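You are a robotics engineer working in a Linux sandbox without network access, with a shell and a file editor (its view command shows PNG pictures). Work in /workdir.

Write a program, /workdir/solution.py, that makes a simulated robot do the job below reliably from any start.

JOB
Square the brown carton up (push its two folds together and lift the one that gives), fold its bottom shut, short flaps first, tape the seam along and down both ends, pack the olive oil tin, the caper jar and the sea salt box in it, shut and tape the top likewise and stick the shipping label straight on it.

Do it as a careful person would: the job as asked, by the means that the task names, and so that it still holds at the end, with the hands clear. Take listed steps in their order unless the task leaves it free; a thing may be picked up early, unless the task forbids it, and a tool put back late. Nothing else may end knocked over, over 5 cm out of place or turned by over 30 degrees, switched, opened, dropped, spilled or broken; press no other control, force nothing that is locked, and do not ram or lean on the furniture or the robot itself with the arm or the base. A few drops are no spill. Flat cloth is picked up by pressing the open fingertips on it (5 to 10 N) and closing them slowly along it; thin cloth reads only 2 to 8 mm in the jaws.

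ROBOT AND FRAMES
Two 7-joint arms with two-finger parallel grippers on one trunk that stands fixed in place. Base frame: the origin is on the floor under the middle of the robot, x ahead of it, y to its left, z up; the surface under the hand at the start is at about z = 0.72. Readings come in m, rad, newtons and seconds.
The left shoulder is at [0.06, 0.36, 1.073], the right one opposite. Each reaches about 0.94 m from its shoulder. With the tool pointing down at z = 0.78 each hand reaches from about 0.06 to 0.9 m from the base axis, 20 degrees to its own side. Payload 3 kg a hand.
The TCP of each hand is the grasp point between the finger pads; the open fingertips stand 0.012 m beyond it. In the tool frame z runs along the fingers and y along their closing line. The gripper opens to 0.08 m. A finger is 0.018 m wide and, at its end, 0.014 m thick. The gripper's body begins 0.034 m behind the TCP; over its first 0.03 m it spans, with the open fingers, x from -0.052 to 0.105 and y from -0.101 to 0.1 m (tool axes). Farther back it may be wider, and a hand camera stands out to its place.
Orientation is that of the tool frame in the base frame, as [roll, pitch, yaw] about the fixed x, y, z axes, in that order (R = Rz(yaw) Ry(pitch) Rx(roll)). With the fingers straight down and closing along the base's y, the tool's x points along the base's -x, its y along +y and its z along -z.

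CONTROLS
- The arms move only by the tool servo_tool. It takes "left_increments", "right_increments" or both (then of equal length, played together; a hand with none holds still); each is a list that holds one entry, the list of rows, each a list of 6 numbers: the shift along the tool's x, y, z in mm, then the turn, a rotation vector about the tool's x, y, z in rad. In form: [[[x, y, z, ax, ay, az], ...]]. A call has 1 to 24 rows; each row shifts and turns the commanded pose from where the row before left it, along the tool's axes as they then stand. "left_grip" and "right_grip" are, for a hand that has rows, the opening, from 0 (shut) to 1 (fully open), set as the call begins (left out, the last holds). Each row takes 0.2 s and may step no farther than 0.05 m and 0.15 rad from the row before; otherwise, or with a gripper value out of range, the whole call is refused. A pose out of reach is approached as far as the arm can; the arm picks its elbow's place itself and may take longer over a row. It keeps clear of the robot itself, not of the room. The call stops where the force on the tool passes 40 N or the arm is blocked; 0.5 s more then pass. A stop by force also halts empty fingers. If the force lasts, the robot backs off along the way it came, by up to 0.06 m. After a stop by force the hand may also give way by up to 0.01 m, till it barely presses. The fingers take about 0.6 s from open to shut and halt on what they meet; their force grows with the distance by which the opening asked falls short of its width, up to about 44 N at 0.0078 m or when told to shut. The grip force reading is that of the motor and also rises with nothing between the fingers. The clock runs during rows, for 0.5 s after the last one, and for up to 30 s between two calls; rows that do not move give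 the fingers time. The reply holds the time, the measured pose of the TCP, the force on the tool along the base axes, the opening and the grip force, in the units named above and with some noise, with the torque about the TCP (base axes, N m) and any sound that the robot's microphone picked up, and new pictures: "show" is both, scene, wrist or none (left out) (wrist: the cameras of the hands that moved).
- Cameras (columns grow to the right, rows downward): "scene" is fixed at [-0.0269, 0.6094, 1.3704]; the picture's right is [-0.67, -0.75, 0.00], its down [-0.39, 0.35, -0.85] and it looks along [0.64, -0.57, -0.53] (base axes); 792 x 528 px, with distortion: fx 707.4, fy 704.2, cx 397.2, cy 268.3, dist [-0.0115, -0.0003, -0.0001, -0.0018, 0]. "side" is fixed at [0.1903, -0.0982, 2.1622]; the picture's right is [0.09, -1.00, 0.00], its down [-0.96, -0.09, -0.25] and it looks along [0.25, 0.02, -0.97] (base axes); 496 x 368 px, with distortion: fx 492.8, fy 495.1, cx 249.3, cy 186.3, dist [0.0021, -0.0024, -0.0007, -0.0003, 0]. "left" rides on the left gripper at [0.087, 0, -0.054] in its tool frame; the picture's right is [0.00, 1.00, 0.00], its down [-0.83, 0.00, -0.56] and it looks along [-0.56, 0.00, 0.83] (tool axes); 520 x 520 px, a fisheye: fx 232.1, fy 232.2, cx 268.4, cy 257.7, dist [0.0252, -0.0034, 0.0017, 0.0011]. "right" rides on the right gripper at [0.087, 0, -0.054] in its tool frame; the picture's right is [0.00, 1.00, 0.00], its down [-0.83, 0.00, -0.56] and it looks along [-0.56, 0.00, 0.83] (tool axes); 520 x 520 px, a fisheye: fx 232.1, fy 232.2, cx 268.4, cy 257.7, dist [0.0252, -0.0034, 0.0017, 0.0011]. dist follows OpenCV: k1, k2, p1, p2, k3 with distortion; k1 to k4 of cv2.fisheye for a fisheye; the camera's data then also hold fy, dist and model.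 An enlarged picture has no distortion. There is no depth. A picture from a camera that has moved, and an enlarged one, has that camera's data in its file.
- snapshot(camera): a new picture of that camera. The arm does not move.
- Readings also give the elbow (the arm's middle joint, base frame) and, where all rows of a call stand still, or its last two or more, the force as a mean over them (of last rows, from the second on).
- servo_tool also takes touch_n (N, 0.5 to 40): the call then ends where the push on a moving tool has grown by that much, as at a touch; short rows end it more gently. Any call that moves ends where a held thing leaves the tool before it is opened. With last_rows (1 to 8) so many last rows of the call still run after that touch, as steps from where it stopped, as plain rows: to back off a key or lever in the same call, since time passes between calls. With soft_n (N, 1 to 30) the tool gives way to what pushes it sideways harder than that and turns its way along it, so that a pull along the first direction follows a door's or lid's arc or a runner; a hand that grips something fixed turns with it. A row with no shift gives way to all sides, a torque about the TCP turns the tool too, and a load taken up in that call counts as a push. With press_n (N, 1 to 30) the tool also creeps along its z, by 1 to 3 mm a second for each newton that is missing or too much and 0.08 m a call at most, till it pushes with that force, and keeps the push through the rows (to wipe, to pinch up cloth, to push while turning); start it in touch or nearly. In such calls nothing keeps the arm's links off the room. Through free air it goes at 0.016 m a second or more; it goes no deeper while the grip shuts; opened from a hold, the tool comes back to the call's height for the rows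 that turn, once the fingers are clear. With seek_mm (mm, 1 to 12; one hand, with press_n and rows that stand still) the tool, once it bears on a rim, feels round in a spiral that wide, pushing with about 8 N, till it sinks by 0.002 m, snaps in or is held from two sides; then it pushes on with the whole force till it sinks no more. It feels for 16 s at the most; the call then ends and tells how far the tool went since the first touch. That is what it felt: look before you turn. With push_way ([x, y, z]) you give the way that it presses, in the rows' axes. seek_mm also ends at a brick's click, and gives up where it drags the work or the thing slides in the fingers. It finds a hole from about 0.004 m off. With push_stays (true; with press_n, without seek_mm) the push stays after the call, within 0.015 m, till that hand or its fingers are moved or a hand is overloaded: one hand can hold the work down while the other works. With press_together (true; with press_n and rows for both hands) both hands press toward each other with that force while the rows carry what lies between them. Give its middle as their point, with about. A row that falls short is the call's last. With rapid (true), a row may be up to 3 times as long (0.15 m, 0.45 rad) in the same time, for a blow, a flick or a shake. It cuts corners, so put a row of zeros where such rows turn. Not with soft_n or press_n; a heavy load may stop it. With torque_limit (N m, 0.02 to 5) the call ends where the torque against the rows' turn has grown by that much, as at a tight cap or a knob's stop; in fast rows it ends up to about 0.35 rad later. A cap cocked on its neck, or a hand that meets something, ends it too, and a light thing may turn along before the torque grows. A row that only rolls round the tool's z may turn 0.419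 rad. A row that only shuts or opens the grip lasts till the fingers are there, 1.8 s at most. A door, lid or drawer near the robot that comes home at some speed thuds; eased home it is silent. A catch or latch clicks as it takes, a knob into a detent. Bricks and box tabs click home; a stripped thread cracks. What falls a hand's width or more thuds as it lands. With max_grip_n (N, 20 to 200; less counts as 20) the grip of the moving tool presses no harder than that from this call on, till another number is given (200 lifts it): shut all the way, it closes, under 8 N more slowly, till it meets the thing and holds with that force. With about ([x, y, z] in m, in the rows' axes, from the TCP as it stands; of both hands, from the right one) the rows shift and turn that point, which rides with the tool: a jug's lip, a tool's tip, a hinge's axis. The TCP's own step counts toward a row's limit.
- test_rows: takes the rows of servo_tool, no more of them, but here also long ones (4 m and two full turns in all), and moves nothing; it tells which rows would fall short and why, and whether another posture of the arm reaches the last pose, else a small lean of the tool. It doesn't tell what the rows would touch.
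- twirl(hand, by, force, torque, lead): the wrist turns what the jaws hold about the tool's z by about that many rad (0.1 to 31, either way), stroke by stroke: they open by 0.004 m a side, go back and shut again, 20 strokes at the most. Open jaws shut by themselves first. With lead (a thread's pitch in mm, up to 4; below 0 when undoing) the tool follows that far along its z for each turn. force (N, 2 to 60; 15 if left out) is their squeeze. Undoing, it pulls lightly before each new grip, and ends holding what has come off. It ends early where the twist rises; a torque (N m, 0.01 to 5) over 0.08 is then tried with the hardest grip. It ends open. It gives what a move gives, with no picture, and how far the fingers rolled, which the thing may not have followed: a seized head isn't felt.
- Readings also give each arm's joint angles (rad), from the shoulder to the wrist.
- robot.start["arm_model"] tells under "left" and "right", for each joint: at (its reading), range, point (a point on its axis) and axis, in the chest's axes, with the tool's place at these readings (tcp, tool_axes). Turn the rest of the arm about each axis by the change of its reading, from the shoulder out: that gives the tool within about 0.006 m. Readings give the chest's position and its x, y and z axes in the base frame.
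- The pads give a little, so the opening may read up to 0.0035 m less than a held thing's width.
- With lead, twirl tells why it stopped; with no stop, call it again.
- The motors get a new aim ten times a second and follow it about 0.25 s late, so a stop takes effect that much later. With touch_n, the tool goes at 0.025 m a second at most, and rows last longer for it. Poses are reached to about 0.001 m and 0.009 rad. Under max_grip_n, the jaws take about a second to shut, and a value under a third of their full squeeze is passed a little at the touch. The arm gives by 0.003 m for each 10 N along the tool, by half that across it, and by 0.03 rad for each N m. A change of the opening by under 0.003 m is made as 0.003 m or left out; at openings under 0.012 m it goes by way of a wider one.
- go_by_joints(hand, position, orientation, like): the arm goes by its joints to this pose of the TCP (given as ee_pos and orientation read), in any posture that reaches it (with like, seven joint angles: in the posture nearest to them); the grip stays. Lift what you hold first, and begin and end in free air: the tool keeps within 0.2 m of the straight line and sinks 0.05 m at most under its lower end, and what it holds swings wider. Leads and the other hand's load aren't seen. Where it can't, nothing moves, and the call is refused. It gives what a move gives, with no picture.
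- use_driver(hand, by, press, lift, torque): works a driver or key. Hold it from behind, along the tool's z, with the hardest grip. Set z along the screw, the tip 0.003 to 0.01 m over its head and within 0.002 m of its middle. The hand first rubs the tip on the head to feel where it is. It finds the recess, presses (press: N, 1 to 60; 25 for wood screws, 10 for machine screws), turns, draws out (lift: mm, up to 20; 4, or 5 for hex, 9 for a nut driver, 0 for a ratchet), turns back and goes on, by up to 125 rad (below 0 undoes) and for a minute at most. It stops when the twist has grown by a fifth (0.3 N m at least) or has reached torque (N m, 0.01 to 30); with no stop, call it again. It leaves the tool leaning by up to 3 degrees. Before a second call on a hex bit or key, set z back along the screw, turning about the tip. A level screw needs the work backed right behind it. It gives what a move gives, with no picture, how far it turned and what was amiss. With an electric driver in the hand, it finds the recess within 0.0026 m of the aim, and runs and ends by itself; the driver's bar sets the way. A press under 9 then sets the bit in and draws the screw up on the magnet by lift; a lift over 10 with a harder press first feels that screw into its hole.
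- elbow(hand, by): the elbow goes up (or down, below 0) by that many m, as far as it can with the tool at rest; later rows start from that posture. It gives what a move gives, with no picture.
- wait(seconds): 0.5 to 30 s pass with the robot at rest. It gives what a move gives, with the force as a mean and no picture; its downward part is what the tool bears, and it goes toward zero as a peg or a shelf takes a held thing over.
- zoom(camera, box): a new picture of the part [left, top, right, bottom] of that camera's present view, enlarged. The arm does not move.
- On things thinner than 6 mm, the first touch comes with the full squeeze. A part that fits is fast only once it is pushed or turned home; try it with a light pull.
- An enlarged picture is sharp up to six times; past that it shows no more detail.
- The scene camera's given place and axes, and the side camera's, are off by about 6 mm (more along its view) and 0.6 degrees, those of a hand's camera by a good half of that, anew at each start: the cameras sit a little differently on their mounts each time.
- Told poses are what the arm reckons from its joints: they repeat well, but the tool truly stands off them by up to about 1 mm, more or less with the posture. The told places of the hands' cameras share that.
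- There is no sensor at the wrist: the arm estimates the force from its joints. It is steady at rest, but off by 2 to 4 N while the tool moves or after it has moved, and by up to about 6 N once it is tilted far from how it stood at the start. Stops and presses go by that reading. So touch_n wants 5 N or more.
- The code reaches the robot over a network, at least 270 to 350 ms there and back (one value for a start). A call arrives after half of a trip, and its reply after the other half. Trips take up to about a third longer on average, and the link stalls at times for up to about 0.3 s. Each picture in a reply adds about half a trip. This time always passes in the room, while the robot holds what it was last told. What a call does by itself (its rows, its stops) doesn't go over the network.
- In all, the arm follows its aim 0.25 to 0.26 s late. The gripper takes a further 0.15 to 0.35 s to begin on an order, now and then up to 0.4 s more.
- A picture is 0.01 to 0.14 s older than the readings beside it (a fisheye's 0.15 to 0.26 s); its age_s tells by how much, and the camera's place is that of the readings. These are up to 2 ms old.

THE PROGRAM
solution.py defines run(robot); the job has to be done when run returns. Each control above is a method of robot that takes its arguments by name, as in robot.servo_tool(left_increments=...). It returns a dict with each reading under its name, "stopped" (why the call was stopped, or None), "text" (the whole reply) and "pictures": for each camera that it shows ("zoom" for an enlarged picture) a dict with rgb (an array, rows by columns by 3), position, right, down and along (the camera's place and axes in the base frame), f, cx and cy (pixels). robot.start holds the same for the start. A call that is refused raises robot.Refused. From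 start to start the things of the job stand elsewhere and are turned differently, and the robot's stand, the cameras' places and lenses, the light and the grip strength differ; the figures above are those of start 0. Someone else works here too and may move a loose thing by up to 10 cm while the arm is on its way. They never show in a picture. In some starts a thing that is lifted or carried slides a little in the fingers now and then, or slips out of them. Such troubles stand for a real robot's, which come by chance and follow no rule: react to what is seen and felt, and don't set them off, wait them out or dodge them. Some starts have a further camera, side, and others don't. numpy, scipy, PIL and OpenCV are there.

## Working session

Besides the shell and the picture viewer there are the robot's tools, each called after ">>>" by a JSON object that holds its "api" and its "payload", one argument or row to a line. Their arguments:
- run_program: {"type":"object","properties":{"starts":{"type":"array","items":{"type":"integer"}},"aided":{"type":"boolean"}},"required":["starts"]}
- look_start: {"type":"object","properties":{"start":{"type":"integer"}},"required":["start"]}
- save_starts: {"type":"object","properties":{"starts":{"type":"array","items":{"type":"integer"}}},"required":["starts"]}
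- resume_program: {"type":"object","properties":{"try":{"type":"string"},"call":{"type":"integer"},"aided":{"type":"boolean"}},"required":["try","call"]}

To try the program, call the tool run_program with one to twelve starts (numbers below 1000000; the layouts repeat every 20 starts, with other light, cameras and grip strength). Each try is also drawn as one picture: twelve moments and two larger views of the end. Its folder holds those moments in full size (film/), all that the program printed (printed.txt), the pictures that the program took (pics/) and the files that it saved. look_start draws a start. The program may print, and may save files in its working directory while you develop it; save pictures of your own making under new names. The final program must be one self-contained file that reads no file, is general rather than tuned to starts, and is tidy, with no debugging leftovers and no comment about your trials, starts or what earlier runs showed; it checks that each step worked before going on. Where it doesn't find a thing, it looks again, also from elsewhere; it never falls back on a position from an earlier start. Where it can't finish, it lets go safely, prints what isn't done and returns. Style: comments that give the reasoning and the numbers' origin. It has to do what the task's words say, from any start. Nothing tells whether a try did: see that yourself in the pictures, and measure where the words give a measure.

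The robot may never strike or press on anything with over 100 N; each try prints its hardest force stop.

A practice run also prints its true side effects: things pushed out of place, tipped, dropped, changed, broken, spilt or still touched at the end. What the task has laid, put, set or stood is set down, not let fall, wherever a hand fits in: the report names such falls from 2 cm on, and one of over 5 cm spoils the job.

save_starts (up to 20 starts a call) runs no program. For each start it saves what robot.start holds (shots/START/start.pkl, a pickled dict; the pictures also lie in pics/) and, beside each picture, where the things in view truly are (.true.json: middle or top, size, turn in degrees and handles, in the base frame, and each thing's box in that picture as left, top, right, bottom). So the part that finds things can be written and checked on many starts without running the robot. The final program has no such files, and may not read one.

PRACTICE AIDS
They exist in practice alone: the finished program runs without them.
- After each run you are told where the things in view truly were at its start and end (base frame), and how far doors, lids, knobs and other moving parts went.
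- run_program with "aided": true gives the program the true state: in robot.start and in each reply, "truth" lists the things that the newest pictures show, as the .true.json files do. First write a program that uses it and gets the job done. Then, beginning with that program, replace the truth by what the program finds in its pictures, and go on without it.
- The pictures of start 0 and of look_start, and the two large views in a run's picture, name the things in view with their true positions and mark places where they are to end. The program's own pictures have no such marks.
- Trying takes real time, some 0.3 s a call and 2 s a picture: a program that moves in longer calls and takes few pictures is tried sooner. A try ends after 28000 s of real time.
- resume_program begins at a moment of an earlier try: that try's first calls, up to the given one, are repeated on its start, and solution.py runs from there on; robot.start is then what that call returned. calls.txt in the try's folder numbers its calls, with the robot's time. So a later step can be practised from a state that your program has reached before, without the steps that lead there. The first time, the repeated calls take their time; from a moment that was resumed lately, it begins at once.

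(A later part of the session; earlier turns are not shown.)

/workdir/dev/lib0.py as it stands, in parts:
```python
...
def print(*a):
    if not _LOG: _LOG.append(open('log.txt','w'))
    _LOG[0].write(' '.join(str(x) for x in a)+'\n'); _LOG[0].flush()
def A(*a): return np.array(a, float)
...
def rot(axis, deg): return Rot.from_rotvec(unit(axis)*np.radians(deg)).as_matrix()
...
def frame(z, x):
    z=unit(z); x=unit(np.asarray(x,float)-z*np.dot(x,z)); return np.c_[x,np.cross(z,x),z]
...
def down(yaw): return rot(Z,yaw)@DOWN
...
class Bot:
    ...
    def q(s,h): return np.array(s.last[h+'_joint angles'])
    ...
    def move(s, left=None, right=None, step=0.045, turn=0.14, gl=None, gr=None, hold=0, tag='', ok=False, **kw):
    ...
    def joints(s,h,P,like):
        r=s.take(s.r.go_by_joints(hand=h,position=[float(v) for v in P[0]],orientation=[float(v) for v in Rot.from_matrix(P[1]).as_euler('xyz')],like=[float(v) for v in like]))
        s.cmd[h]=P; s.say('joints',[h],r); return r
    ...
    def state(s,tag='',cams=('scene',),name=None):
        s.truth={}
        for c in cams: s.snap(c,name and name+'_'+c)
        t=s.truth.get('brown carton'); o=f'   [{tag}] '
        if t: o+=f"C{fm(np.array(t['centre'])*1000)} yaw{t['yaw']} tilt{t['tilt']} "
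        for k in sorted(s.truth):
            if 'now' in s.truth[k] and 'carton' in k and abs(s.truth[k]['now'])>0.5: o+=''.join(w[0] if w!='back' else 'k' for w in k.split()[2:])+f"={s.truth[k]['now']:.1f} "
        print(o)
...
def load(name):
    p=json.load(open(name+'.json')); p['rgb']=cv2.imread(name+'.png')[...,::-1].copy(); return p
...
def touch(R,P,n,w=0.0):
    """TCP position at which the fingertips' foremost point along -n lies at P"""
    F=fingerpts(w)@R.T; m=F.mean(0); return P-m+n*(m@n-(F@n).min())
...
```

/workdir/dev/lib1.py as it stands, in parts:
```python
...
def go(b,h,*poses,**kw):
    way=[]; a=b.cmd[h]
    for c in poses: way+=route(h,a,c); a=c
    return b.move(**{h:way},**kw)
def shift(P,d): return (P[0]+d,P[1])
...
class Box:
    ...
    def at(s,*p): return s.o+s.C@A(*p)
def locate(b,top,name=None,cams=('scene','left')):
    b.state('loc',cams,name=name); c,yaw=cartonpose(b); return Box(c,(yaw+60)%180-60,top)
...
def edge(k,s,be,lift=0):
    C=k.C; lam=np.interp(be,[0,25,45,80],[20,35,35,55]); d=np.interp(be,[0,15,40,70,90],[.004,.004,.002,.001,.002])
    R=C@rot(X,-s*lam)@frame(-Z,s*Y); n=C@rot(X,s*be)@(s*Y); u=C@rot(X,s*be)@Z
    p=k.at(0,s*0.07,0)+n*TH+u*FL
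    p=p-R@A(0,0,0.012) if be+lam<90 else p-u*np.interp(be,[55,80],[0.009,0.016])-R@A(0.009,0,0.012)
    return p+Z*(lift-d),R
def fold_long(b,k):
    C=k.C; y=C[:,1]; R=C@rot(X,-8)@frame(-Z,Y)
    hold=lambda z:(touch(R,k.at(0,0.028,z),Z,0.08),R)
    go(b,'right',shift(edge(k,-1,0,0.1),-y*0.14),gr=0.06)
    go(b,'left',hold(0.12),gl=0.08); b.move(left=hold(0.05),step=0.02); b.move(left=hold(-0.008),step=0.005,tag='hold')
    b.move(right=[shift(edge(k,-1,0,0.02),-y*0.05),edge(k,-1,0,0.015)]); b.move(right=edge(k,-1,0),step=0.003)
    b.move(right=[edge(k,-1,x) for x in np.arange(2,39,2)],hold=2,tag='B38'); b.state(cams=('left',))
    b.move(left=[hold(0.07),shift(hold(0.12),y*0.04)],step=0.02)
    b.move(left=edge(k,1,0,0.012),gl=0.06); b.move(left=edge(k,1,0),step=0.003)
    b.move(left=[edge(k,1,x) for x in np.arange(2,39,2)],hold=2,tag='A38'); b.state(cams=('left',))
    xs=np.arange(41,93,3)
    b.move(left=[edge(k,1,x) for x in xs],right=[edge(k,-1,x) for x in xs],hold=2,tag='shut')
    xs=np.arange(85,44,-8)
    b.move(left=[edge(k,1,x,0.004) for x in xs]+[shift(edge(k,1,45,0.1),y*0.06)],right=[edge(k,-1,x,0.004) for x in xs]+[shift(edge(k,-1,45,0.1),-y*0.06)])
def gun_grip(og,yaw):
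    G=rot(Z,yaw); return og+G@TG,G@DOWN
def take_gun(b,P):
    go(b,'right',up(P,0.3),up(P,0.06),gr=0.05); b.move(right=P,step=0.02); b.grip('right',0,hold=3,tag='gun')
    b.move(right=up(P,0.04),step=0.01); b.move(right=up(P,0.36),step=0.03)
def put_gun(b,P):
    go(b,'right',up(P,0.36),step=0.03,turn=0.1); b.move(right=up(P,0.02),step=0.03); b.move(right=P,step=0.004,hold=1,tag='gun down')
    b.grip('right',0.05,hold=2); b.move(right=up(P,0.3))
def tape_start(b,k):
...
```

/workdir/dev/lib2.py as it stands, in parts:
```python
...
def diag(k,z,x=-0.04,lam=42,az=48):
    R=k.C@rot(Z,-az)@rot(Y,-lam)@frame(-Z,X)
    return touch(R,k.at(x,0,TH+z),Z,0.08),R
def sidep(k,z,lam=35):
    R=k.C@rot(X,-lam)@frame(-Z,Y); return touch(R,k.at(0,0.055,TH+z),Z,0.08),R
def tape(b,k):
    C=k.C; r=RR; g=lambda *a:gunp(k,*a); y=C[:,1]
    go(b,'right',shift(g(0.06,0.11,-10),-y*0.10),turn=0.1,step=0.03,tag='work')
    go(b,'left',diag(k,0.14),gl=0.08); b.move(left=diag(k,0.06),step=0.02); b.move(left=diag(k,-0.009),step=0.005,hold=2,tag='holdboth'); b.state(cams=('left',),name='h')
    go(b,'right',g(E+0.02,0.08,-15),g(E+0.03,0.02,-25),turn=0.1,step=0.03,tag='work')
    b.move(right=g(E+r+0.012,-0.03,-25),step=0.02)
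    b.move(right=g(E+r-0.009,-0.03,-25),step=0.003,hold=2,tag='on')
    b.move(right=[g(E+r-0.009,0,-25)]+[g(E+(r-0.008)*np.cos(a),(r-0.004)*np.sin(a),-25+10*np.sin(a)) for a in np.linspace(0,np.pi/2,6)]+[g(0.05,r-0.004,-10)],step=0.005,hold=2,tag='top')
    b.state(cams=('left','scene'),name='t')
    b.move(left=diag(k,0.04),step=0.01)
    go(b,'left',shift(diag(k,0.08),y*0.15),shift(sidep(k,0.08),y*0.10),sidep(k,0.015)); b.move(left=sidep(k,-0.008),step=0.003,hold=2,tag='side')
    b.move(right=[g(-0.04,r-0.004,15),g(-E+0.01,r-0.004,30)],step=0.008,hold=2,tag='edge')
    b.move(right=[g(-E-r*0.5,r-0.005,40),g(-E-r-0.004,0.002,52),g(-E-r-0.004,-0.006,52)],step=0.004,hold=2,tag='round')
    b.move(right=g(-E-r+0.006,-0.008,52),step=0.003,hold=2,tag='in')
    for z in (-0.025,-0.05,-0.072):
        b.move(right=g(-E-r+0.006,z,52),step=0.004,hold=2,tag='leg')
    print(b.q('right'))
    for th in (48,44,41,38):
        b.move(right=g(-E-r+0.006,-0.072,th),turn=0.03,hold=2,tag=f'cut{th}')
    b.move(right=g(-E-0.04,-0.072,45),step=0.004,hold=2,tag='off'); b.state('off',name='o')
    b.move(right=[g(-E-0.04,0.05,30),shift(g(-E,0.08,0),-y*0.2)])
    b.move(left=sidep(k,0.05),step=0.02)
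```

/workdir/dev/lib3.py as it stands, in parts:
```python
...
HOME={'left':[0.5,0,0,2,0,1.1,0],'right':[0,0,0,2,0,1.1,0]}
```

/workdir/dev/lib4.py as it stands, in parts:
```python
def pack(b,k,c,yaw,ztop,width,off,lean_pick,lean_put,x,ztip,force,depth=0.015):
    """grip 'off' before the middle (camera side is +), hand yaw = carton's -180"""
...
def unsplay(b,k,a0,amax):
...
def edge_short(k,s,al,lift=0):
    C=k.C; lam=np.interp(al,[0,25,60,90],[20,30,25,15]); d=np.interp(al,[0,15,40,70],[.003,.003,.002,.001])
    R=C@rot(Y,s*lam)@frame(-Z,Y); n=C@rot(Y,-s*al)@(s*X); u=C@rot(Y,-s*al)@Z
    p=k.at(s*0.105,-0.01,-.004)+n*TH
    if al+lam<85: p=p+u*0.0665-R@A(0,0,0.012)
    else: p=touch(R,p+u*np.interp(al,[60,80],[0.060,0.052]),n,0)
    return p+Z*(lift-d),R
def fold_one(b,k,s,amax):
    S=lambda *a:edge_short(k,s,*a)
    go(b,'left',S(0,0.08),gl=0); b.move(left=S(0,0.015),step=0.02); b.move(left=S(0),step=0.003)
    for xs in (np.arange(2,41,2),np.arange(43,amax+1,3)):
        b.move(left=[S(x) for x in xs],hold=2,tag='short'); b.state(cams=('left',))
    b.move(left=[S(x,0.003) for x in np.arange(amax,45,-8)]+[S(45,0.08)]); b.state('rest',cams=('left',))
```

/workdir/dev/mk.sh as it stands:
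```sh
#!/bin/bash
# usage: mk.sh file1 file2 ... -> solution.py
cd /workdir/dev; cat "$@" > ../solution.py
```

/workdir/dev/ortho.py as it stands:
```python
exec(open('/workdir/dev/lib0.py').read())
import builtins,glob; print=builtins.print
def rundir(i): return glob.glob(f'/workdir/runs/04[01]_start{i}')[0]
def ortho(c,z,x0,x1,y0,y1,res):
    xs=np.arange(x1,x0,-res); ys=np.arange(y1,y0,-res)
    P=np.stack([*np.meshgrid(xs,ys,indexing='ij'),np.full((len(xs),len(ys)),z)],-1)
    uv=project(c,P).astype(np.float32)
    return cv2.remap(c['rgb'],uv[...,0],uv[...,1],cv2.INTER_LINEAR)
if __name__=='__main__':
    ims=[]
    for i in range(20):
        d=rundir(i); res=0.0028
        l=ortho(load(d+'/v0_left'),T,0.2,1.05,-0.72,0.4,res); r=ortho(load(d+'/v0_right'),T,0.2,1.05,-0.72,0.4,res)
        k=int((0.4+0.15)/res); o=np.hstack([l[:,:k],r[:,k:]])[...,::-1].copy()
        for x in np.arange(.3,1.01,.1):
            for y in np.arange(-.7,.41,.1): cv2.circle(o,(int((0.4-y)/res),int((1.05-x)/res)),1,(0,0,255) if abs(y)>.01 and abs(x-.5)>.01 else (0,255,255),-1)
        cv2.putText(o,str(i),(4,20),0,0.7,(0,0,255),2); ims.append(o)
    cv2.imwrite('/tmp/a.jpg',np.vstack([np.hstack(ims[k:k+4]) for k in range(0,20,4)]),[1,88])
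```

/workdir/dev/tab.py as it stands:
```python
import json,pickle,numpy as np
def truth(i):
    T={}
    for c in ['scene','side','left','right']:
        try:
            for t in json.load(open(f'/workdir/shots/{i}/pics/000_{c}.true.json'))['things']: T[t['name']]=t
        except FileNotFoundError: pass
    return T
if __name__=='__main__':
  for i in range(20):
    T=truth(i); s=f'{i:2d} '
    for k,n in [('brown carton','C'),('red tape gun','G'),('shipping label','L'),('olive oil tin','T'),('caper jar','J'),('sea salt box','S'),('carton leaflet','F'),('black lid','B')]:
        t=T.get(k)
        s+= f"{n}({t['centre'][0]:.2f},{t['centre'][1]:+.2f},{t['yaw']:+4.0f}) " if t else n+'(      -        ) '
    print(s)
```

>>> {"api": "resume_program", "payload": {
  "try": "045_start5",
  "call": 121,
  "aided": true
}}

```text
start 5: the program ran to its end; ended at 559 s after 128 calls; force stops 0; side effects: none; picture: runs/053_start5/film.png
truly, at the start (base frame, m): brown carton middle [0.518, -0.125, 0.722], turned -90.0 degrees; olive oil tin middle [0.422, 0.16, 0.74], turned -38.0 degrees; brown carton inside top [0.473, -0.125, 0.793], turned -90.0 degrees; caper jar middle [0.596, 0.136, 0.753], turned -19.0 degrees; sea salt box middle [0.755, 0.088, 0.74], turned -99.0 degrees; shipping label middle [0.743, -0.045, 0.795], turned -90.0 degrees; brown carton back top flap middle [0.604, -0.265, 0.731], turned to 0.0 degrees (shut 90.0, open 0.0); brown carton back wall middle [0.518, -0.265, 0.731], turned to 178.0 degrees (shut 90.0, open 0.0); brown carton front top flap middle [0.604, -0.125, 0.722], turned to 0.0 degrees (shut 90.0, open 0.0); green lid middle [0.513, 0.265, 0.732], turned -90.0 degrees; brown carton right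 top flap middle [0.6, -0.3, 0.724], turned to -0.0 degrees (shut 90.0, open 0.0); brown carton left top flap middle [0.6, -0.09, 0.728], turned to 0.0 degrees (shut 90.0, open 0.0); blue lid middle [0.598, 0.265, 0.732], turned -90.0 degrees; brown carton right wall middle [0.518, -0.3, 0.724], turned to 2.0 degrees (shut 90.0, open 0.0); brown carton left wall middle [0.518, -0.09, 0.728], turned to 2.0 degrees (shut 90.0, open 0.0); black lid middle [0.428, 0.265, 0.732], turned -90.0 degrees
truly, at the end (base frame, m): brown carton middle [0.524, -0.252, 0.772], turned -140.0 degrees; olive oil tin middle [0.494, -0.183, 0.746], turned -140.0 degrees; caper jar middle [0.424, -0.247, 0.777], turned -57.0 degrees; sea salt box middle [0.482, -0.193, 0.786], turned -140.0 degrees; shipping label middle [0.743, -0.045, 0.795], turned -90.0 degrees; brown carton back top flap middle [0.43, -0.148, 0.859], turned to 5.4 degrees (shut 90.0, open 0.0); brown carton right top flap middle [0.393, -0.268, 0.855], turned to -1.4 degrees (shut 90.0, open 0.0); brown carton left top flap middle [0.559, -0.13, 0.855], turned to -1.3 degrees (shut 90.0, open 0.0); brown carton front top flap middle [0.521, -0.248, 0.858], turned to 7.6 degrees (shut 90.0, open 0.0); brown carton back wall middle [0.428, -0.146, 0.772], turned to 92.8 degrees (shut 90.0, open 0.0); brown carton right wall middle [0.394, -0.267, 0.772], turned to 87.2 degrees (shut 90.0, open 0.0); brown carton left wall middle [0.558, -0.131, 0.772], turned to 87.2 degrees (shut 90.0, open 0.0); brown carton back bottom flap middle [0.45, -0.173, 0.722], turned to 90.0 degrees (shut 90.0, open 0.0); brown carton right bottom flap middle [0.42, -0.243, 0.725], turned to 89.7 degrees (shut 90.0, open 0.0); brown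 carton left bottom flap middle [0.532, -0.155, 0.725], turned to 89.7 degrees (shut 90.0, open 0.0); brown carton front bottom flap middle [0.501, -0.225, 0.722], turned to 90.0 degrees (shut 90.0, open 0.0)
truly, parts that move: brown carton back top flap turns from 90 (shut) to 0 (open) degrees: 0 at the start, -143 to 29.9 on the way, 5.4 at the end; brown carton back wall turns from 90 (shut) to 0 (open) degrees: 178 at the start, 92.7 to 178 on the way, 92.8 at the end; brown carton front top flap turns from 90 (shut) to 0 (open) degrees: 0 at the start, -138.8 to 31.5 on the way, 7.6 at the end; brown carton right top flap turns from 90 (shut) to 0 (open) degrees: -0 at the start, -2.5 to -0 on the way, -1.4 at the end; brown carton left top flap turns from 90 (shut) to 0 (open) degrees: 0 at the start, -3.3 to 0.3 on the way, -1.3 at the end; brown carton right wall turns from 90 (shut) to 0 (open) degrees: 2 at the start, 2 to 87.3 on the way, 87.2 at the end; brown carton left wall turns from 90 (shut) to 0 (open) degrees: 2 at the start, 2 to 87.3 on the way, 87.2 at the end; brown carton left bottom flap turns from 90 (shut) to 0 (open) degrees: 90 at the start, 89.7 to 90 on the way, 89.7 at the end
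```

```bash
cd /workdir; dev/L 260 | tail -n +14
```

```text
#26 pre l p(362,-172,935) e(1,2,-0) a0.1 F(2.8,-2.9,1.1) o40.0
   [pre] C(499,-269,828) yaw81.0 tilt87 kbf=90.3 ktf=1.1 kw=92.7 fbf=90.2 ftf=1.3 lbf=89.9 lw=87.3 rbf=89.9 rw=87.3 
#29 pinch l p(409,-182,936) e(-1,0,0) a0.2 F(3.2,-4.3,-0.4) o3.2
#31 tipped l p(558,-127,887) e(-1,0,0) a0.3 F(-0.4,-2.1,0.1) o3.2
   [air] C(530,-249,778) yaw-140.0 tilt89 kbf=90.2 ktf=1.1 kw=92.8 fbf=90.2 ftf=1.3 lbf=89.9 ltf=-3.3 lw=87.2 rbf=89.9 rw=87.2 
#34 down l p(558,-127,876) e(-0,0,0) a0.4 F(1.2,-0.3,-0.1) o3.2
#37 joints l p(499,100,1100) e(-1,-0,0) a0.2 F(1.1,-1.7,0.6) o30.4
   [loc] C(527,-250,772) yaw-140.0 tilt90 ktf=1.1 kw=92.8 ftf=1.3 lw=87.2 rw=87.2 
[ 0.478  -0.1975  0.823 ] 40.0
#44 splay l p(418,-128,889) e(0,-2,2) a0.5 F(4.5,-6.2,2.7) o60.2
#44 splay r p(538,-268,888) e(-0,1,2) a0.3 F(-4.3,3.8,3.9) o60.2
   [] C(526,-250,772) yaw-140.0 tilt90 kbf=90.2 ktf=-26.5 kw=92.8 fbf=90.2 ftf=-28.7 lbf=89.9 lw=87.2 rbf=89.9 rw=87.2 
#47 splay l p(397,-102,838) e(0,-1,2) a0.1 F(2.4,-2.0,3.7) o60.2
#47 splay r p(560,-294,838) e(1,0,3) a0.5 F(-1.0,-2.2,5.7) o59.8
   [] C(526,-250,772) yaw-140.0 tilt90 kbf=90.2 ktf=-89.5 kw=92.8 fbf=90.2 ftf=-89.4 lbf=89.9 lw=87.2 rbf=89.9 rw=87.2 
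#50 splay l p(408,-116,804) e(-2,1,1) a0.4 F(-2.3,2.3,3.6) o60.2
#50 splay r p(548,-281,805) e(2,-2,2) a0.4 F(2.3,-5.9,3.2) o60.2
   [] C(525,-250,772) yaw-140.0 tilt90 kbf=90.2 ktf=-143.0 kw=92.8 fbf=90.2 ftf=-138.8 lbf=89.9 lw=87.2 rbf=89.9 rw=87.2 
   [loc] C(526,-250,772) yaw-140.0 tilt90 kbf=90.2 ktf=-79.2 kw=92.8 ftf=-76.7 lbf=89.9 lw=87.2 rbf=89.9 rw=87.2 
[ 0.4775 -0.197   0.823 ] 40.0
#59 grip l p(459,131,757) e(-1,0,0) a0.2 F(-0.3,-0.3,2.2) o53.8
#60 lift l p(459,131,787) e(-1,0,0) a0.1 F(-0.2,-0.3,-2.6) o53.8
   [over] C(526,-250,772) yaw-140.0 tilt90 kbf=90.2 ktf=-79.2 kw=92.8 fbf=90.2 ftf=-76.7 lw=87.2 rbf=89.9 rw=87.2 
#66 in l p(467,-205,835) e(-1,-0,1) a0.2 F(0.7,0.0,-1.1) o53.8
#67 down l p(467,-205,795) e(-1,0,1) a0.2 F(0.9,-1.1,-0.4) o53.8
#68 open l p(467,-205,795) e(-1,0,1) a0.2 F(0.4,-2.1,1.9) o59.8
   [packed] C(525,-251,772) yaw-140.0 tilt90 kbf=90.0 ktf=-79.1 kw=92.8 fbf=90.1 ftf=-76.6 lw=87.2 rbf=89.8 rw=87.2 
[('olive oil tin', [0.493, -0.183, 0.746], -140.0, 3), ('caper jar', [0.596, 0.136, 0.753], -19.0, 0), ('sea salt box', [0.755, 0.088, 0.74], -99.0, 0)]
#74 grip l p(596,139,783) e(-1,0,1) a0.4 F(0.6,0.2,1.6) o49.0
#75 lift l p(595,139,813) e(-1,0,1) a0.3 F(1.0,-1.9,-0.2) o49.0
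   [over] C(525,-251,772) yaw-140.0 tilt90 kbf=90.0 ktf=-79.1 kw=92.8 fbf=90.1 ftf=-76.6 lw=87.2 rbf=89.8 rw=87.2 
#80 in l p(429,-236,840) e(-2,-0,2) a0.2 F(0.6,-1.5,-0.7) o49.0
#81 down l p(427,-241,813) e(-4,-5,15) a0.4 F(-5.8,-1.8,22.5) o49.0
#82 open l p(428,-241,813) e(-4,-5,16) a0.4 F(1.6,-0.3,0.4) o57.9
   [packed] C(524,-252,772) yaw-140.0 tilt90 kbf=90.0 ktf=-79.1 kw=92.8 fbf=90.1 ftf=-76.6 lw=87.2 rbf=89.7 rtf=-1.4 rw=87.2 
[('olive oil tin', [0.494, -0.183, 0.746], -140.0, 3), ('caper jar', [0.424, -0.246, 0.777], -57.0, 23), ('sea salt box', [0.755, 0.088, 0.74], -99.0, 0)]
#88 grip l p(752,75,753) e(-1,-1,1) a0.2 F(0.0,-1.0,1.9) o53.1
#89 lift l p(752,76,783) e(-2,-1,1) a0.1 F(0.6,-0.4,-1.2) o53.1
   [over] C(524,-252,772) yaw-140.0 tilt90 kbf=90.0 ktf=-79.1 kw=92.8 fbf=90.1 ftf=-76.6 lw=87.2 rbf=89.7 rtf=-1.4 rw=87.2 
#94 in l p(473,-200,841) e(-2,0,0) a0.1 F(0.7,-1.6,-2.0) o53.1
#95 down l p(472,-200,801) e(-2,-1,0) a0.1 F(-0.6,-1.9,-1.3) o53.1
#96 open l p(472,-200,801) e(-2,-1,0) a0.1 F(-0.8,-1.7,0.3) o60.2
   [packed] C(524,-252,772) yaw-140.0 tilt90 kbf=90.0 ktf=-79.1 kw=92.8 fbf=90.0 ftf=-76.6 ltf=-1.3 lw=87.2 rbf=89.7 rtf=-1.4 rw=87.2 
[('olive oil tin', [0.494, -0.182, 0.746], -140.0, 3), ('caper jar', [0.424, -0.246, 0.777], -57.0, 23), ('sea salt box', [0.482, -0.193, 0.786], -140.0, 3)]
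   [loc] C(524,-252,772) yaw-140.0 tilt90 kbf=90.0 ktf=-79.1 kw=92.8 fbf=90.0 ftf=-76.6 lbf=89.7 ltf=-1.3 lw=87.2 rbf=89.7 rtf=-1.4 rw=87.2 
[ 0.4755 -0.1985  0.823 ] 40.0
#106 raise l p(391,-99,868) e(-1,-0,1) a0.4 F(1.2,0.3,0.3) o60.2
#106 raise r p(560,-298,868) e(1,-1,1) a0.5 F(0.7,-0.6,0.9) o59.8
   [] C(524,-252,772) yaw-140.0 tilt90 kbf=90.0 ktf=-44.6 kw=92.8 fbf=90.0 ftf=-44.1 lbf=89.7 ltf=-1.3 lw=87.2 rbf=89.7 rtf=-1.4 rw=87.2 
#109 raise l p(418,-132,892) e(-2,0,0) a0.4 F(0.4,-1.7,0.1) o60.2
#109 raise r p(532,-266,893) e(1,-1,1) a0.5 F(0.3,-0.8,1.2) o60.2
   [] C(524,-252,772) yaw-140.0 tilt90 kbf=90.0 ktf=-1.7 kw=92.8 fbf=90.0 lbf=89.7 ltf=-1.3 lw=87.2 rbf=89.7 rtf=-1.4 rw=87.2 
#112 raise16 l p(430,-146,894) e(-2,-0,1) a0.3 F(-0.1,-1.1,0.1) o60.2
#112 raise16 r p(521,-252,894) e(1,-1,2) a0.5 F(0.0,-1.5,1.0) o60.2
   [] C(524,-252,772) yaw-140.0 tilt90 kbf=90.0 ktf=14.5 kw=92.8 fbf=90.0 ftf=15.5 lbf=89.7 ltf=-1.3 lw=87.2 rbf=89.7 rtf=-1.4 rw=87.2 
   [rest] C(524,-252,772) yaw-140.0 tilt90 kbf=90.0 ktf=-10.3 kw=92.8 fbf=90.0 ftf=-8.6 lbf=89.7 ltf=-1.3 lw=87.2 rbf=89.7 rtf=-1.4 rw=87.2 
#119 raise32 l p(440,-159,889) e(-2,-0,1) a0.3 F(1.5,-1.1,1.8) o60.2
#119 raise32 r p(509,-238,889) e(1,-0,1) a0.5 F(0.9,-1.1,2.1) o59.8
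   [] C(524,-252,772) yaw-140.0 tilt90 kbf=90.0 ktf=29.8 kw=92.8 fbf=90.0 ftf=31.5 lbf=89.7 ltf=-1.3 lw=87.2 rbf=89.7 rtf=-1.4 rw=87.2 
   [rest] C(524,-252,772) yaw-140.0 tilt90 kbf=90.0 ktf=5.4 kw=92.8 fbf=90.0 ftf=7.6 lbf=89.7 ltf=-1.3 lw=87.2 rbf=89.7 rtf=-1.4 rw=87.2 
   [loc] C(524,-252,772) yaw-140.0 tilt90 kbf=90.0 ktf=5.4 kw=92.8 fbf=90.0 ftf=7.6 lbf=89.7 ltf=-1.3 lw=87.2 rbf=89.7 rtf=-1.4 rw=87.2 
[ 0.476 -0.199  0.823] 40.0
```

```bash
cd /workdir; ls runs/053_start5/*.png; dev/M 3 520 'p*_left'; python3 - <<'EOF'
import sys; sys.path.insert(0,'dev')
exec(open('dev/ortho.py').read().split("if __name__")[0])
from tab import truth
ims=[]
for i,n,z in ((5,'olive oil tin',0.76),(0,'olive oil tin',0.76),(2,'olive oil tin',0.76),(5,'sea salt box',0.76),(5,'caper jar',0.785),(5,'shipping label',0.795)):
    t=truth(i)[n]; c=t['centre']; print(t['size'])
    o=ortho(load(rundir(i)+'/v0_left'),z,c[0]-.1,c[0]+.1,c[1]-.1,c[1]+.1,0.2/260)[:260,:260,::-1].copy()
    G=rot(Z,t['yaw']); P=np.array([G@A(a*t['size'][0]/2,bb*t['size'][1]/2,0) for a,bb in((1,1),(1,-1),(-1,-1),(-1,1))])
    cv2.polylines(o,[np.int32(np.c_[130-P[:,1]*1300,130-P[:,0]*1300])],True,(0,0,255),1); ims.append(o)
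a=cv2.imread('/tmp/a.jpg'); cv2.imwrite('/tmp/a.jpg',np.vstack([a,np.hstack(ims)]))
EOF
```

```text
runs/053_start5/film.png
runs/053_start5/p70_left.png
runs/053_start5/p84_left.png
runs/053_start5/p98_left.png
runs/053_start5/sq_scene.png
runs/053_start5/tip2_left.png
runs/053_start5/tip2_scene.png
runs/053_start5/tip_left.png
runs/053_start5/u_left.png
runs/053_start5/u_scene.png
[0.133, 0.054, 0.04]
[0.133, 0.054, 0.04]
[0.133, 0.054, 0.04]
[0.08, 0.054, 0.04]
[0.052, 0.052, 0.065]
[0.076, 0.114, 0.0]
```

View /tmp/a.jpg

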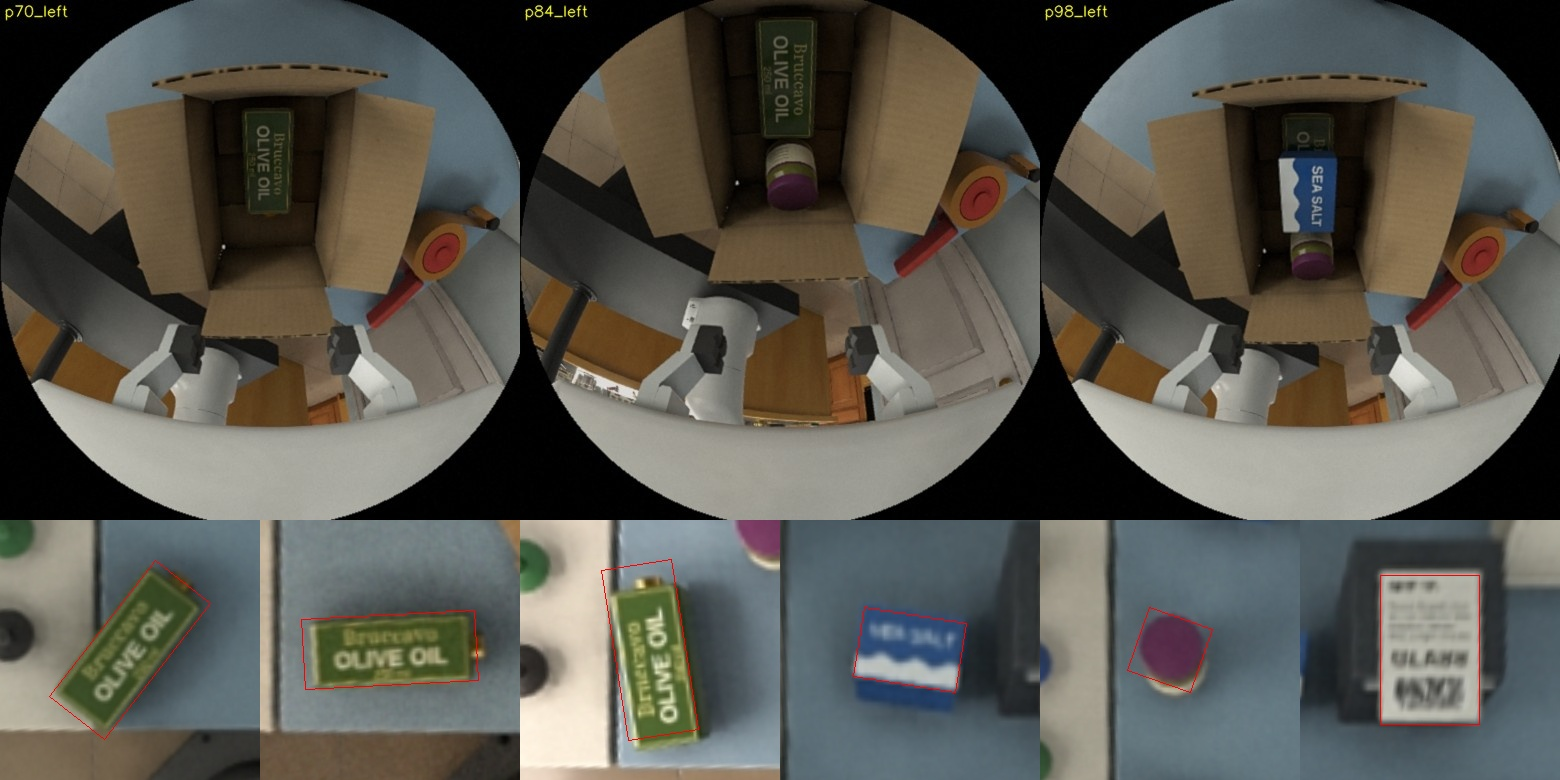

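```bash
cd /workdir/dev; cat e34.py; cat e33.py; cat e32.py; grep -n "" ../runs/053_start5/calls.txt | sed -n '172,180p'; cat ../runs/045_start5/log.txt | cut -c1-150 | tail -22
```

```text
def main(b):
    k=Box((0.4785,-0.198),40,0.892); r=RR; g=lambda *a:gunp(k,*a); y=k.C[:,1]
    b.cmd['right']=g(-E-r+0.006,-0.05,52) if 0 else b.cmd['right']
    b.move(right=g(-E-r+0.006,-0.054,50),step=0.004,hold=1)
    for th in (44,40,36,32,28,24,20,16):
        out=max(r,0.0224*np.cos(np.radians(th))-0.016*np.sin(np.radians(th)))
        x=b.move(right=g(-E-out+0.005,-0.054,th),turn=0.03,hold=2,tag=f'cut{th}')
        if 'snap' in x['text'] or np.linalg.norm(b.force('right')[:2])>14: break
    b.move(right=g(-E-0.03,-0.054,35),step=0.004,hold=2,tag='off')
    for d in (0.06,0.09,0.11,0.13): 
        x=b.move(right=g(-E-d,-0.054,10),step=0.006,hold=2,tag=f'off{d}')
    b.move(right=[g(-E-0.08,0.05,20),shift(g(-E,0.08,0),-y*0.2)])
    b.move(left=sidep(k,0.05),step=0.02)
    look_end(b,k,-1,'a0')
def main(b):
    k=Box((0.4785,-0.198),40,0.892)
    tape(b,k)
    look_end(b,k,-1,'a0'); b.move(left=shift(b.cmd['left'],k.C@A(0.05,0.12,0.1))); look_end(b,k,1,'a1')
def main(b):
    k=locate(b,0.892); print(k.o,k.yaw)
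    for h,y in (('left',0.1),('right',-0.45)):
        p,R=b.cmd[h]; go(b,h,(A(p[0],p[1],1.08),R))
    go(b,'right',(A(0.55,-0.5,1.1),down(0)))
    shift_by_flap(b,'left',k,Box((0.48,-0.2),40,0.892),1)
    k=locate(b,0.892,'a'); print(k.o,k.yaw)
    fold_long(b,k); k=locate(b,0.892,'b'); print(k.o,k.yaw)
    P=gun_grip(A(0.463,-0.509,0.749)+rot(Z,10)@A(0.007,0,0),10); take_gun(b,P)
    tape(b,k)
    look_end(b,k,-1,'a0'); b.move(left=shift(b.cmd['left'],k.C@A(0.05,0.12,0.1))); look_end(b,k,1,'a1')
172:172 403.2 s snapshot
173:173 403.7 s snapshot
174:174 408.6 s servo_tool
175:175 413.2 s servo_tool
176:176 413.5 s snapshot
177:177 414.0 s snapshot
178:178 418.0 s servo_tool
179:179 419.8 s servo_tool
180:180 421.8 s servo_tool
#2 cut44 r p(311,-342,996) e(0,-0,-1) a0.1 F(-3.6,-5.8,-2.9) o22.4
    2 ['heard: snap']
#3 off r p(314,-340,1012) e(1,0,0) a1.4 F(0.7,0.3,-0.4) o22.4
#4 off0.06 r p(351,-308,1031) e(1,1,1) a1.3 F(-1.0,-0.5,-2.0) o22.1
#5 off0.09 r p(328,-327,1030) e(1,1,1) a1.3 F(1.0,-1.4,-3.3) o22.1
#6 off0.11 r p(313,-340,1029) e(1,1,-0) a1.3 F(0.9,1.0,-2.8) o22.1
#7 off0.13 r p(297,-352,1029) e(1,1,-1) a1.3 F(1.3,-0.4,-3.4) o22.1
```

```bash
cd /workdir/dev; python3 - <<'EOF'
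s=open('lib2.py').read()
a=s.index("    for z in (-0.025,-0.05,-0.072):"); 
s=s[:a]+'''    b.move(right=[g(-E-r+0.006,-0.03,52),g(-E-r+0.006,-0.052,51)],step=0.004,hold=2,tag='leg'); print(b.q('right'))
    for th in (44,40):
        if 'snap' in b.move(right=g(-E-r+0.005,-0.052,th),turn=0.03,hold=2,tag=f'cut{th}')['text']: break
    b.move(right=g(-E-0.03,-0.052,40),step=0.004,hold=2,tag='off'); b.state('off',name='o')
    b.move(right=[g(-E-0.04,0.05,30),shift(g(-E,0.08,0),-y*0.2)])
    b.move(left=sidep(k,0.05),step=0.02)
'''
open('lib2.py','w').write(s)
EOF
cat > e40.py <<'EOF'
def main(b):
    k=locate(b,0.823); print(k.o,k.yaw)
    pack(b,k,(0.422,0.16),-38,0.76,0.054,0.045,-14,0,-0.006,0.782,30)
    pack(b,k,(0.596,0.136),-100,0.785,0.052,0,16,16,-0.072,0.789,25)
    pack(b,k,(0.755,0.088),-99,0.76,0.054,0.012,0,0,-0.004,0.789,20,depth=0.02)
    k=locate(b,0.823); print(k.o,k.yaw)
    unsplay(b,k,-76,(24,)); go(b,'right',(A(0.55,-0.5,1.1),down(0))); k=locate(b,0.823,'u'); print(k.o,k.yaw)
    fold_one(b,k,-1,112); fold_one(b,k,1,103)
    k=locate(b,0.823,'v'); print(k.o,k.yaw)
    fold_long(b,k); k=locate(b,0.823,'w'); print(k.o,k.yaw)
    P=gun_grip(A(0.463,-0.509,0.749)+rot(Z,10)@A(0.007,0,0),10); take_gun(b,P)
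    tape(b,k)
    go(b,'left',(A(0.4,0.1,1.1),down(-40))); b.joints('left',(A(0.45,0.15,1.15),down(-40)),HOME['left']); put_gun(b,P); b.state('end',('scene','left','right'),name='x')
EOF
./mk.sh lib0.py lib1.py lib2.py lib3.py lib4.py e40.py
```

```text
(no output)
```

>>> {"api": "resume_program", "payload": {
  "try": "053_start5",
  "call": 175,
  "aided": true
}}

```text
start 5: the program ran to its end; ended at 667 s after 116 calls; force stops 1, the hardest at 45 N; side effects: order back top is still touched; order gun is still touched; picture: runs/054_start5/film.png
truly, at the start (base frame, m): brown carton middle [0.518, -0.125, 0.722], turned -90.0 degrees; olive oil tin middle [0.422, 0.16, 0.74], turned -38.0 degrees; brown carton inside top [0.473, -0.125, 0.793], turned -90.0 degrees; caper jar middle [0.596, 0.136, 0.753], turned -19.0 degrees; sea salt box middle [0.755, 0.088, 0.74], turned -99.0 degrees; shipping label middle [0.743, -0.045, 0.795], turned -90.0 degrees; brown carton back top flap middle [0.604, -0.265, 0.731], turned to 0.0 degrees (shut 90.0, open 0.0); brown carton back wall middle [0.518, -0.265, 0.731], turned to 178.0 degrees (shut 90.0, open 0.0); brown carton front top flap middle [0.604, -0.125, 0.722], turned to 0.0 degrees (shut 90.0, open 0.0); green lid middle [0.513, 0.265, 0.732], turned -90.0 degrees; brown carton right top flap middle [0.6, -0.3, 0.724], turned to -0.0 degrees (shut 90.0, open 0.0); brown carton left top flap middle [0.6, -0.09, 0.728], turned to 0.0 degrees (shut 90.0, open 0.0); blue lid middle [0.598, 0.265, 0.732], turned -90.0 degrees; brown carton right wall middle [0.518, -0.3, 0.724], turned to 2.0 degrees (shut 90.0, open 0.0); brown carton left wall middle [0.518, -0.09,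 0.728], turned to 2.0 degrees (shut 90.0, open 0.0); black lid middle [0.428, 0.265, 0.732], turned -90.0 degrees
truly, at the end (base frame, m): brown carton middle [0.533, -0.241, 0.772], turned -142.0 degrees; caper jar middle [0.432, -0.232, 0.76], turned -62.0 degrees; sea salt box middle [0.49, -0.179, 0.785], turned -143.0 degrees; shipping label middle [0.743, -0.045, 0.795], turned -90.0 degrees; brown carton right top flap middle [0.432, -0.23, 0.825], turned to 81.1 degrees (shut 90.0, open 0.0); red tape gun middle [0.655, -0.182, 1.067], turned -143.0 degrees; brown carton back top flap middle [0.45, -0.138, 0.857], turned to 18.5 degrees (shut 90.0, open 0.0); brown carton front top flap middle [0.526, -0.233, 0.857], turned to 18.5 degrees (shut 90.0, open 0.0); brown carton right wall middle [0.404, -0.251, 0.772], turned to 89.7 degrees (shut 90.0, open 0.0); brown carton left top flap middle [0.544, -0.141, 0.825], turned to 81.2 degrees (shut 90.0, open 0.0); brown carton back wall middle [0.443, -0.129, 0.772], turned to 90.3 degrees (shut 90.0, open 0.0); brown carton right bottom flap middle [0.432, -0.229, 0.725], turned to 89.7 degrees (shut 90.0, open 0.0); brown carton back bottom flap middle [0.466, -0.157, 0.722], turned to 90.0 degrees (shut 90.0, open 0.0); brown carton front bottom flap middle [0.511, -0.213, 0.722], turned to 90.0 degrees (shut 90.0, open 0.0); brown carton left wall middle [0.572, -0.119, 0.772], turned to 89.7 degrees (shut 90.0, open 0.0); brown carton left bottom flap middle [0.544, -0.141, 0.725], turned to 89.7 degrees (shut 90.0, open 0.0)
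truly, parts that move: brown carton back top flap turns from 90 (shut) to 0 (open) degrees: 0 at the start, -143 to 90.3 on the way, 18.5 at the end; brown carton back wall turns from 90 (shut) to 0 (open) degrees: 178 at the start, 90.3 to 178 on the way, 90.3 at the end; brown carton front top flap turns from 90 (shut) to 0 (open) degrees: 0 at the start, -138.8 to 90.3 on the way, 18.5 at the end; brown carton right top flap turns from 90 (shut) to 0 (open) degrees: -0 at the start, -3.5 to 95.2 on the way, 81.1 at the end; brown carton left top flap turns from 90 (shut) to 0 (open) degrees: 0 at the start, -3.3 to 90 on the way, 81.2 at the end; brown carton right wall turns from 90 (shut) to 0 (open) degrees: 2 at the start, 2 to 89.7 on the way, 89.7 at the end; brown carton left wall turns from 90 (shut) to 0 (open) degrees: 2 at the start, 2 to 89.7 on the way, 89.7 at the end; brown carton left bottom flap turns from 90 (shut) to 0 (open) degrees: 90 at the start, 89.7 to 90 on the way, 89.7 at the end
```

```bash
cd /workdir; dev/L 200 | sed 's/kbf=9[0-9.]* //;s/fbf=9[0-9.]* //;s/lbf=89[0-9.]* //;s/rbf=89[0-9.]* //;s/tilt90//' | grep -v -e ' grip ' -e ' lift ' -e '\[over' -e raise -e ' open '
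```

```text
/workdir/runs/054_start5
   [loc] C(526,-250,772) yaw-140.0  ktf=-79.2 kw=92.8 ftf=-76.7 lw=87.2 rw=87.2 
[ 0.4775 -0.197   0.823 ] 40.0
#12 in l p(472,-201,834) e(-1,0,0) a0.1 F(1.1,-0.1,-1.7) o53.8
#13 down l p(472,-200,795) e(-1,0,1) a0.1 F(0.4,-1.2,-0.3) o53.8
   [packed] C(527,-249,772) yaw-141.0  ktf=-79.1 kw=92.8 ftf=-76.6 lw=87.2 rw=87.2 
[('olive oil tin', [0.499, -0.179, 0.747], -141.0, 3), ('caper jar', [0.596, 0.136, 0.753], -19.0, 0), ('sea salt box', [0.755, 0.088, 0.74], -99.0, 0)]
#26 in l p(424,-240,840) e(-1,1,-0) a0.1 F(0.5,-0.9,0.2) o49.0
#27 down l p(424,-241,802) e(-1,0,1) a0.2 F(2.2,0.5,0.0) o49.0
   [packed] C(526,-250,772) yaw-141.0  ktf=-79.1 kw=92.8 ftf=-76.6 lw=87.2 rtf=-1.3 rw=87.2 
[('olive oil tin', [0.498, -0.181, 0.747], -141.0, 3), ('caper jar', [0.422, -0.244, 0.76], -59.0, 0), ('sea salt box', [0.755, 0.088, 0.74], -99.0, 0)]
#40 in l p(473,-200,841) e(-1,0,0) a0.0 F(1.1,-1.8,-1.4) o53.1
#41 down l p(473,-200,801) e(-1,-0,-0) a0.0 F(-0.4,0.7,-0.3) o53.1
   [packed] C(526,-250,772) yaw-141.0  ktf=-79.1 kw=92.8 ftf=-76.6 lw=87.2 rtf=-1.3 rw=87.2 
[('olive oil tin', [0.498, -0.181, 0.747], -141.0, 3), ('caper jar', [0.422, -0.244, 0.76], -59.0, 0), ('sea salt box', [0.482, -0.192, 0.786], -140.0, 3)]
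   [loc] C(526,-250,772) yaw-141.0  ktf=-79.1 kw=92.8 ftf=-76.6 lw=87.2 rtf=-1.3 rw=87.2 
[ 0.478  -0.1965  0.823 ] 39.0
   [] C(526,-251,772) yaw-141.0  ktf=-45.2 kw=92.8 ftf=-43.9 lw=87.2 rtf=-1.3 rw=87.2 
   [] C(526,-251,772) yaw-141.0  ktf=-1.5 kw=92.8 lw=87.2 rtf=-1.3 rw=87.2 
   [] C(526,-251,772) yaw-141.0  ktf=22.1 kw=92.8 ftf=24.2 lw=87.2 rtf=-1.3 rw=87.2 
   [rest] C(526,-251,772) yaw-141.0  ktf=-2.6 kw=92.8 lw=87.2 rtf=-1.3 rw=87.2 
   [loc] C(526,-251,772) yaw-141.0  ktf=-2.6 kw=92.8 lw=87.2 rtf=-1.3 rw=87.2 
[ 0.478  -0.1975  0.823 ] 39.0
#71 short l p(428,-250,884) e(-1,-1,3) a0.3 F(-2.5,-2.7,4.4) o0.0
   [] C(526,-251,772) yaw-141.0  ktf=-2.6 kw=92.8 lw=87.2 rtf=38.9 rw=87.2 
#74 short l p(441,-242,835) e(-0,-1,14) a2.3 F(1.2,0.1,24.4) o0.0
   [] C(526,-251,772) yaw-141.0  ktf=-0.7 kw=92.8 lw=87.2 rtf=90.3 rw=87.2 
   [rest] C(526,-251,772) yaw-141.0  ktf=-2.6 kw=92.8 lw=87.2 rtf=49.5 rw=87.2 
#81 short l p(539,-162,883) e(-0,-1,2) a0.3 F(1.4,-1.1,5.7) o0.0
   [] C(526,-251,772) yaw-141.0  ktf=-2.6 kw=92.8 ltf=40.7 lw=87.2 rtf=49.5 rw=87.2 
#83 short l p(527,-172,837) e(-0,-1,9) a1.5 F(-0.3,0.0,18.9) o0.0
   [] C(526,-251,772) yaw-141.0  kw=92.8 ltf=87.0 lw=87.2 rtf=49.5 rw=87.2 
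   [rest] C(526,-251,772) yaw-141.0  ktf=-2.6 kw=92.8 ltf=46.1 lw=87.2 rtf=49.4 rw=87.2 
   [loc] C(526,-251,772) yaw-141.0  ktf=-2.6 kw=92.8 ltf=46.1 lw=87.2 rtf=49.4 rw=87.2 
[ 0.478  -0.1975  0.823 ] 39.0
#92 hold l p(456,-176,830) e(-3,-1,2) a0.4 F(-3.0,-2.9,6.0) o78.1
#95 B38 r p(502,-226,889) e(1,-0,0) a0.2 F(0.1,-2.4,1.7) o60.2
   [] C(534,-242,772) yaw-142.0  ktf=-2.7 kw=92.7 ftf=38.3 ltf=88.3 lw=87.2 rtf=95.2 rw=87.3 
#100 A38 l p(454,-170,890) e(-1,-0,2) a0.4 F(0.4,-2.1,4.2) o59.8
   [] C(533,-242,772) yaw-142.0  ktf=38.7 kw=90.6 ftf=37.8 ltf=86.0 lw=89.4 rtf=86.1 rw=89.4 
#102 shut l p(464,-181,838) e(-1,1,1) a0.3 F(2.9,-2.5,5.9) o59.8
#102 shut r p(492,-214,838) e(1,-1,1) a0.2 F(0.8,-0.5,9.3) o60.2
   [loc] C(533,-242,772) yaw-142.0  ktf=17.9 kw=90.6 ftf=19.7 ltf=82.4 rtf=81.8 rw=89.4 
[ 0.4885 -0.1855  0.823 ] 38.0
#109 gun r p(510,-502,752) e(1,-1,1) a0.2 F(-1.8,-1.4,1.2) o22.1
#112 work r p(650,-190,1114) e(1,-0,0) a0.4 F(-0.6,-1.2,-2.2) o22.1
  STOP stopped in row 8 (left hand): the force on the tool passed its limit at 45 N (the readings are 
#115 holdboth l p(450,-213,890) e(0,0,0) a0.0 F(-0.6,-2.7,3.7) o79.7
   [abort] C(533,-241,772) yaw-142.0  ktf=18.5 kw=90.3 ftf=18.6 ltf=81.2 lw=89.7 rtf=81.1 rw=89.7 
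{'left': array([ 1.979,  0.958, -0.998,  1.948,  0.368,  0.251, -2.311])}
ABORT
```

```bash
cd /workdir/dev
python3 - <<'EOF'
s=open('lib4.py').read()
s=s.replace("p=k.at(s*0.105,-0.01,-.004)","p=k.at(s*0.105,0.02,-.004)")
s+='''
def fold_long(b,k):
    C=k.C; y=C[:,1]
    def hold(z,x=0,tilt=0):
        R=C@rot(X,-8)@rot(Y,tilt)@frame(-Z,Y); return touch(R,k.at(x,0.028,z),Z,0.08),R
    go(b,'right',shift(edge(k,-1,0,0.1),-y*0.14),gr=0.06)
    go(b,'left',hold(0.12,0.01,18),gl=0.08); b.move(left=hold(0.055,0.01,18),step=0.02)
    b.move(left=[hold(0.006,0.008,18),hold(0.004,-0.005,18),hold(0.0,-0.005,5),hold(-0.006)],step=0.005,turn=0.05,tag='hold'); b.state(cams=('left',))
    b.move(right=[shift(edge(k,-1,0,0.02),-y*0.05),edge(k,-1,0,0.015)]); b.move(right=edge(k,-1,0),step=0.003)
    b.move(right=[edge(k,-1,x) for x in np.arange(2,39,2)],hold=2,tag='B38'); b.state(cams=('left',))
    b.move(left=[hold(0.07),shift(hold(0.12),y*0.04)],step=0.02)
    b.move(left=edge(k,1,0,0.012),gl=0.06); b.move(left=edge(k,1,0),step=0.003)
    b.move(left=[edge(k,1,x) for x in np.arange(2,39,2)],hold=2,tag='A38'); b.state(cams=('left',))
    xs=np.arange(41,93,3)
    b.move(left=[edge(k,1,x) for x in xs],right=[edge(k,-1,x) for x in xs],hold=2,tag='shut')
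    b.move(right=shift(edge(k,-1,92),C@A(0.045,-0.012,0)),step=0.008,tag='slid')
    xs=np.arange(85,34,-8)
    b.move(left=[edge(k,1,x,0.004) for x in xs]+[shift(edge(k,1,35,0.03),y*0.03)]); b.state('one',cams=('left',))
    D=diag(k,-0.009); back=lambda d:shift(D,-D[1][:,2]*d)
    go(b,'left',back(0.12),gl=0.08); b.move(left=back(0.03),step=0.01); b.move(left=D,step=0.004,hold=2,tag='holdboth')
    P=b.cmd['right']; b.move(right=[shift(P,-P[1][:,2]*0.05),shift(P,-P[1][:,2]*0.08+Z*0.12)],step=0.02)
'''
open('lib4.py','w').write(s)
s=open('lib2.py').read()
s=s.replace("    go(b,'left',diag(k,0.14),gl=0.08); b.move(left=diag(k,0.06),step=0.02); b.move(left=diag(k,-0.009),step=0.005,hold=2,tag='holdboth'); b.state(cams=('left',),name='h')\n","")
open('lib2.py','w').write(s)
s=open('e40.py').read()
s=s.replace("-0.004,0.789,20","-0.002,0.789,20").replace("fold_one(b,k,1,103)","fold_one(b,k,1,101)").replace("fold_long(b,k); k=locate(b,0.823,'w')","fold_long(b,k); go(b,'right',(A(0.55,-0.38,1.05),down(100))); k=locate(b,0.823,'w',('scene','left','right'))")
open('e40.py','w').write(s)
EOF
./mk.sh lib0.py lib1.py lib2.py lib3.py lib4.py e40.py
```

```text
(no output)
```

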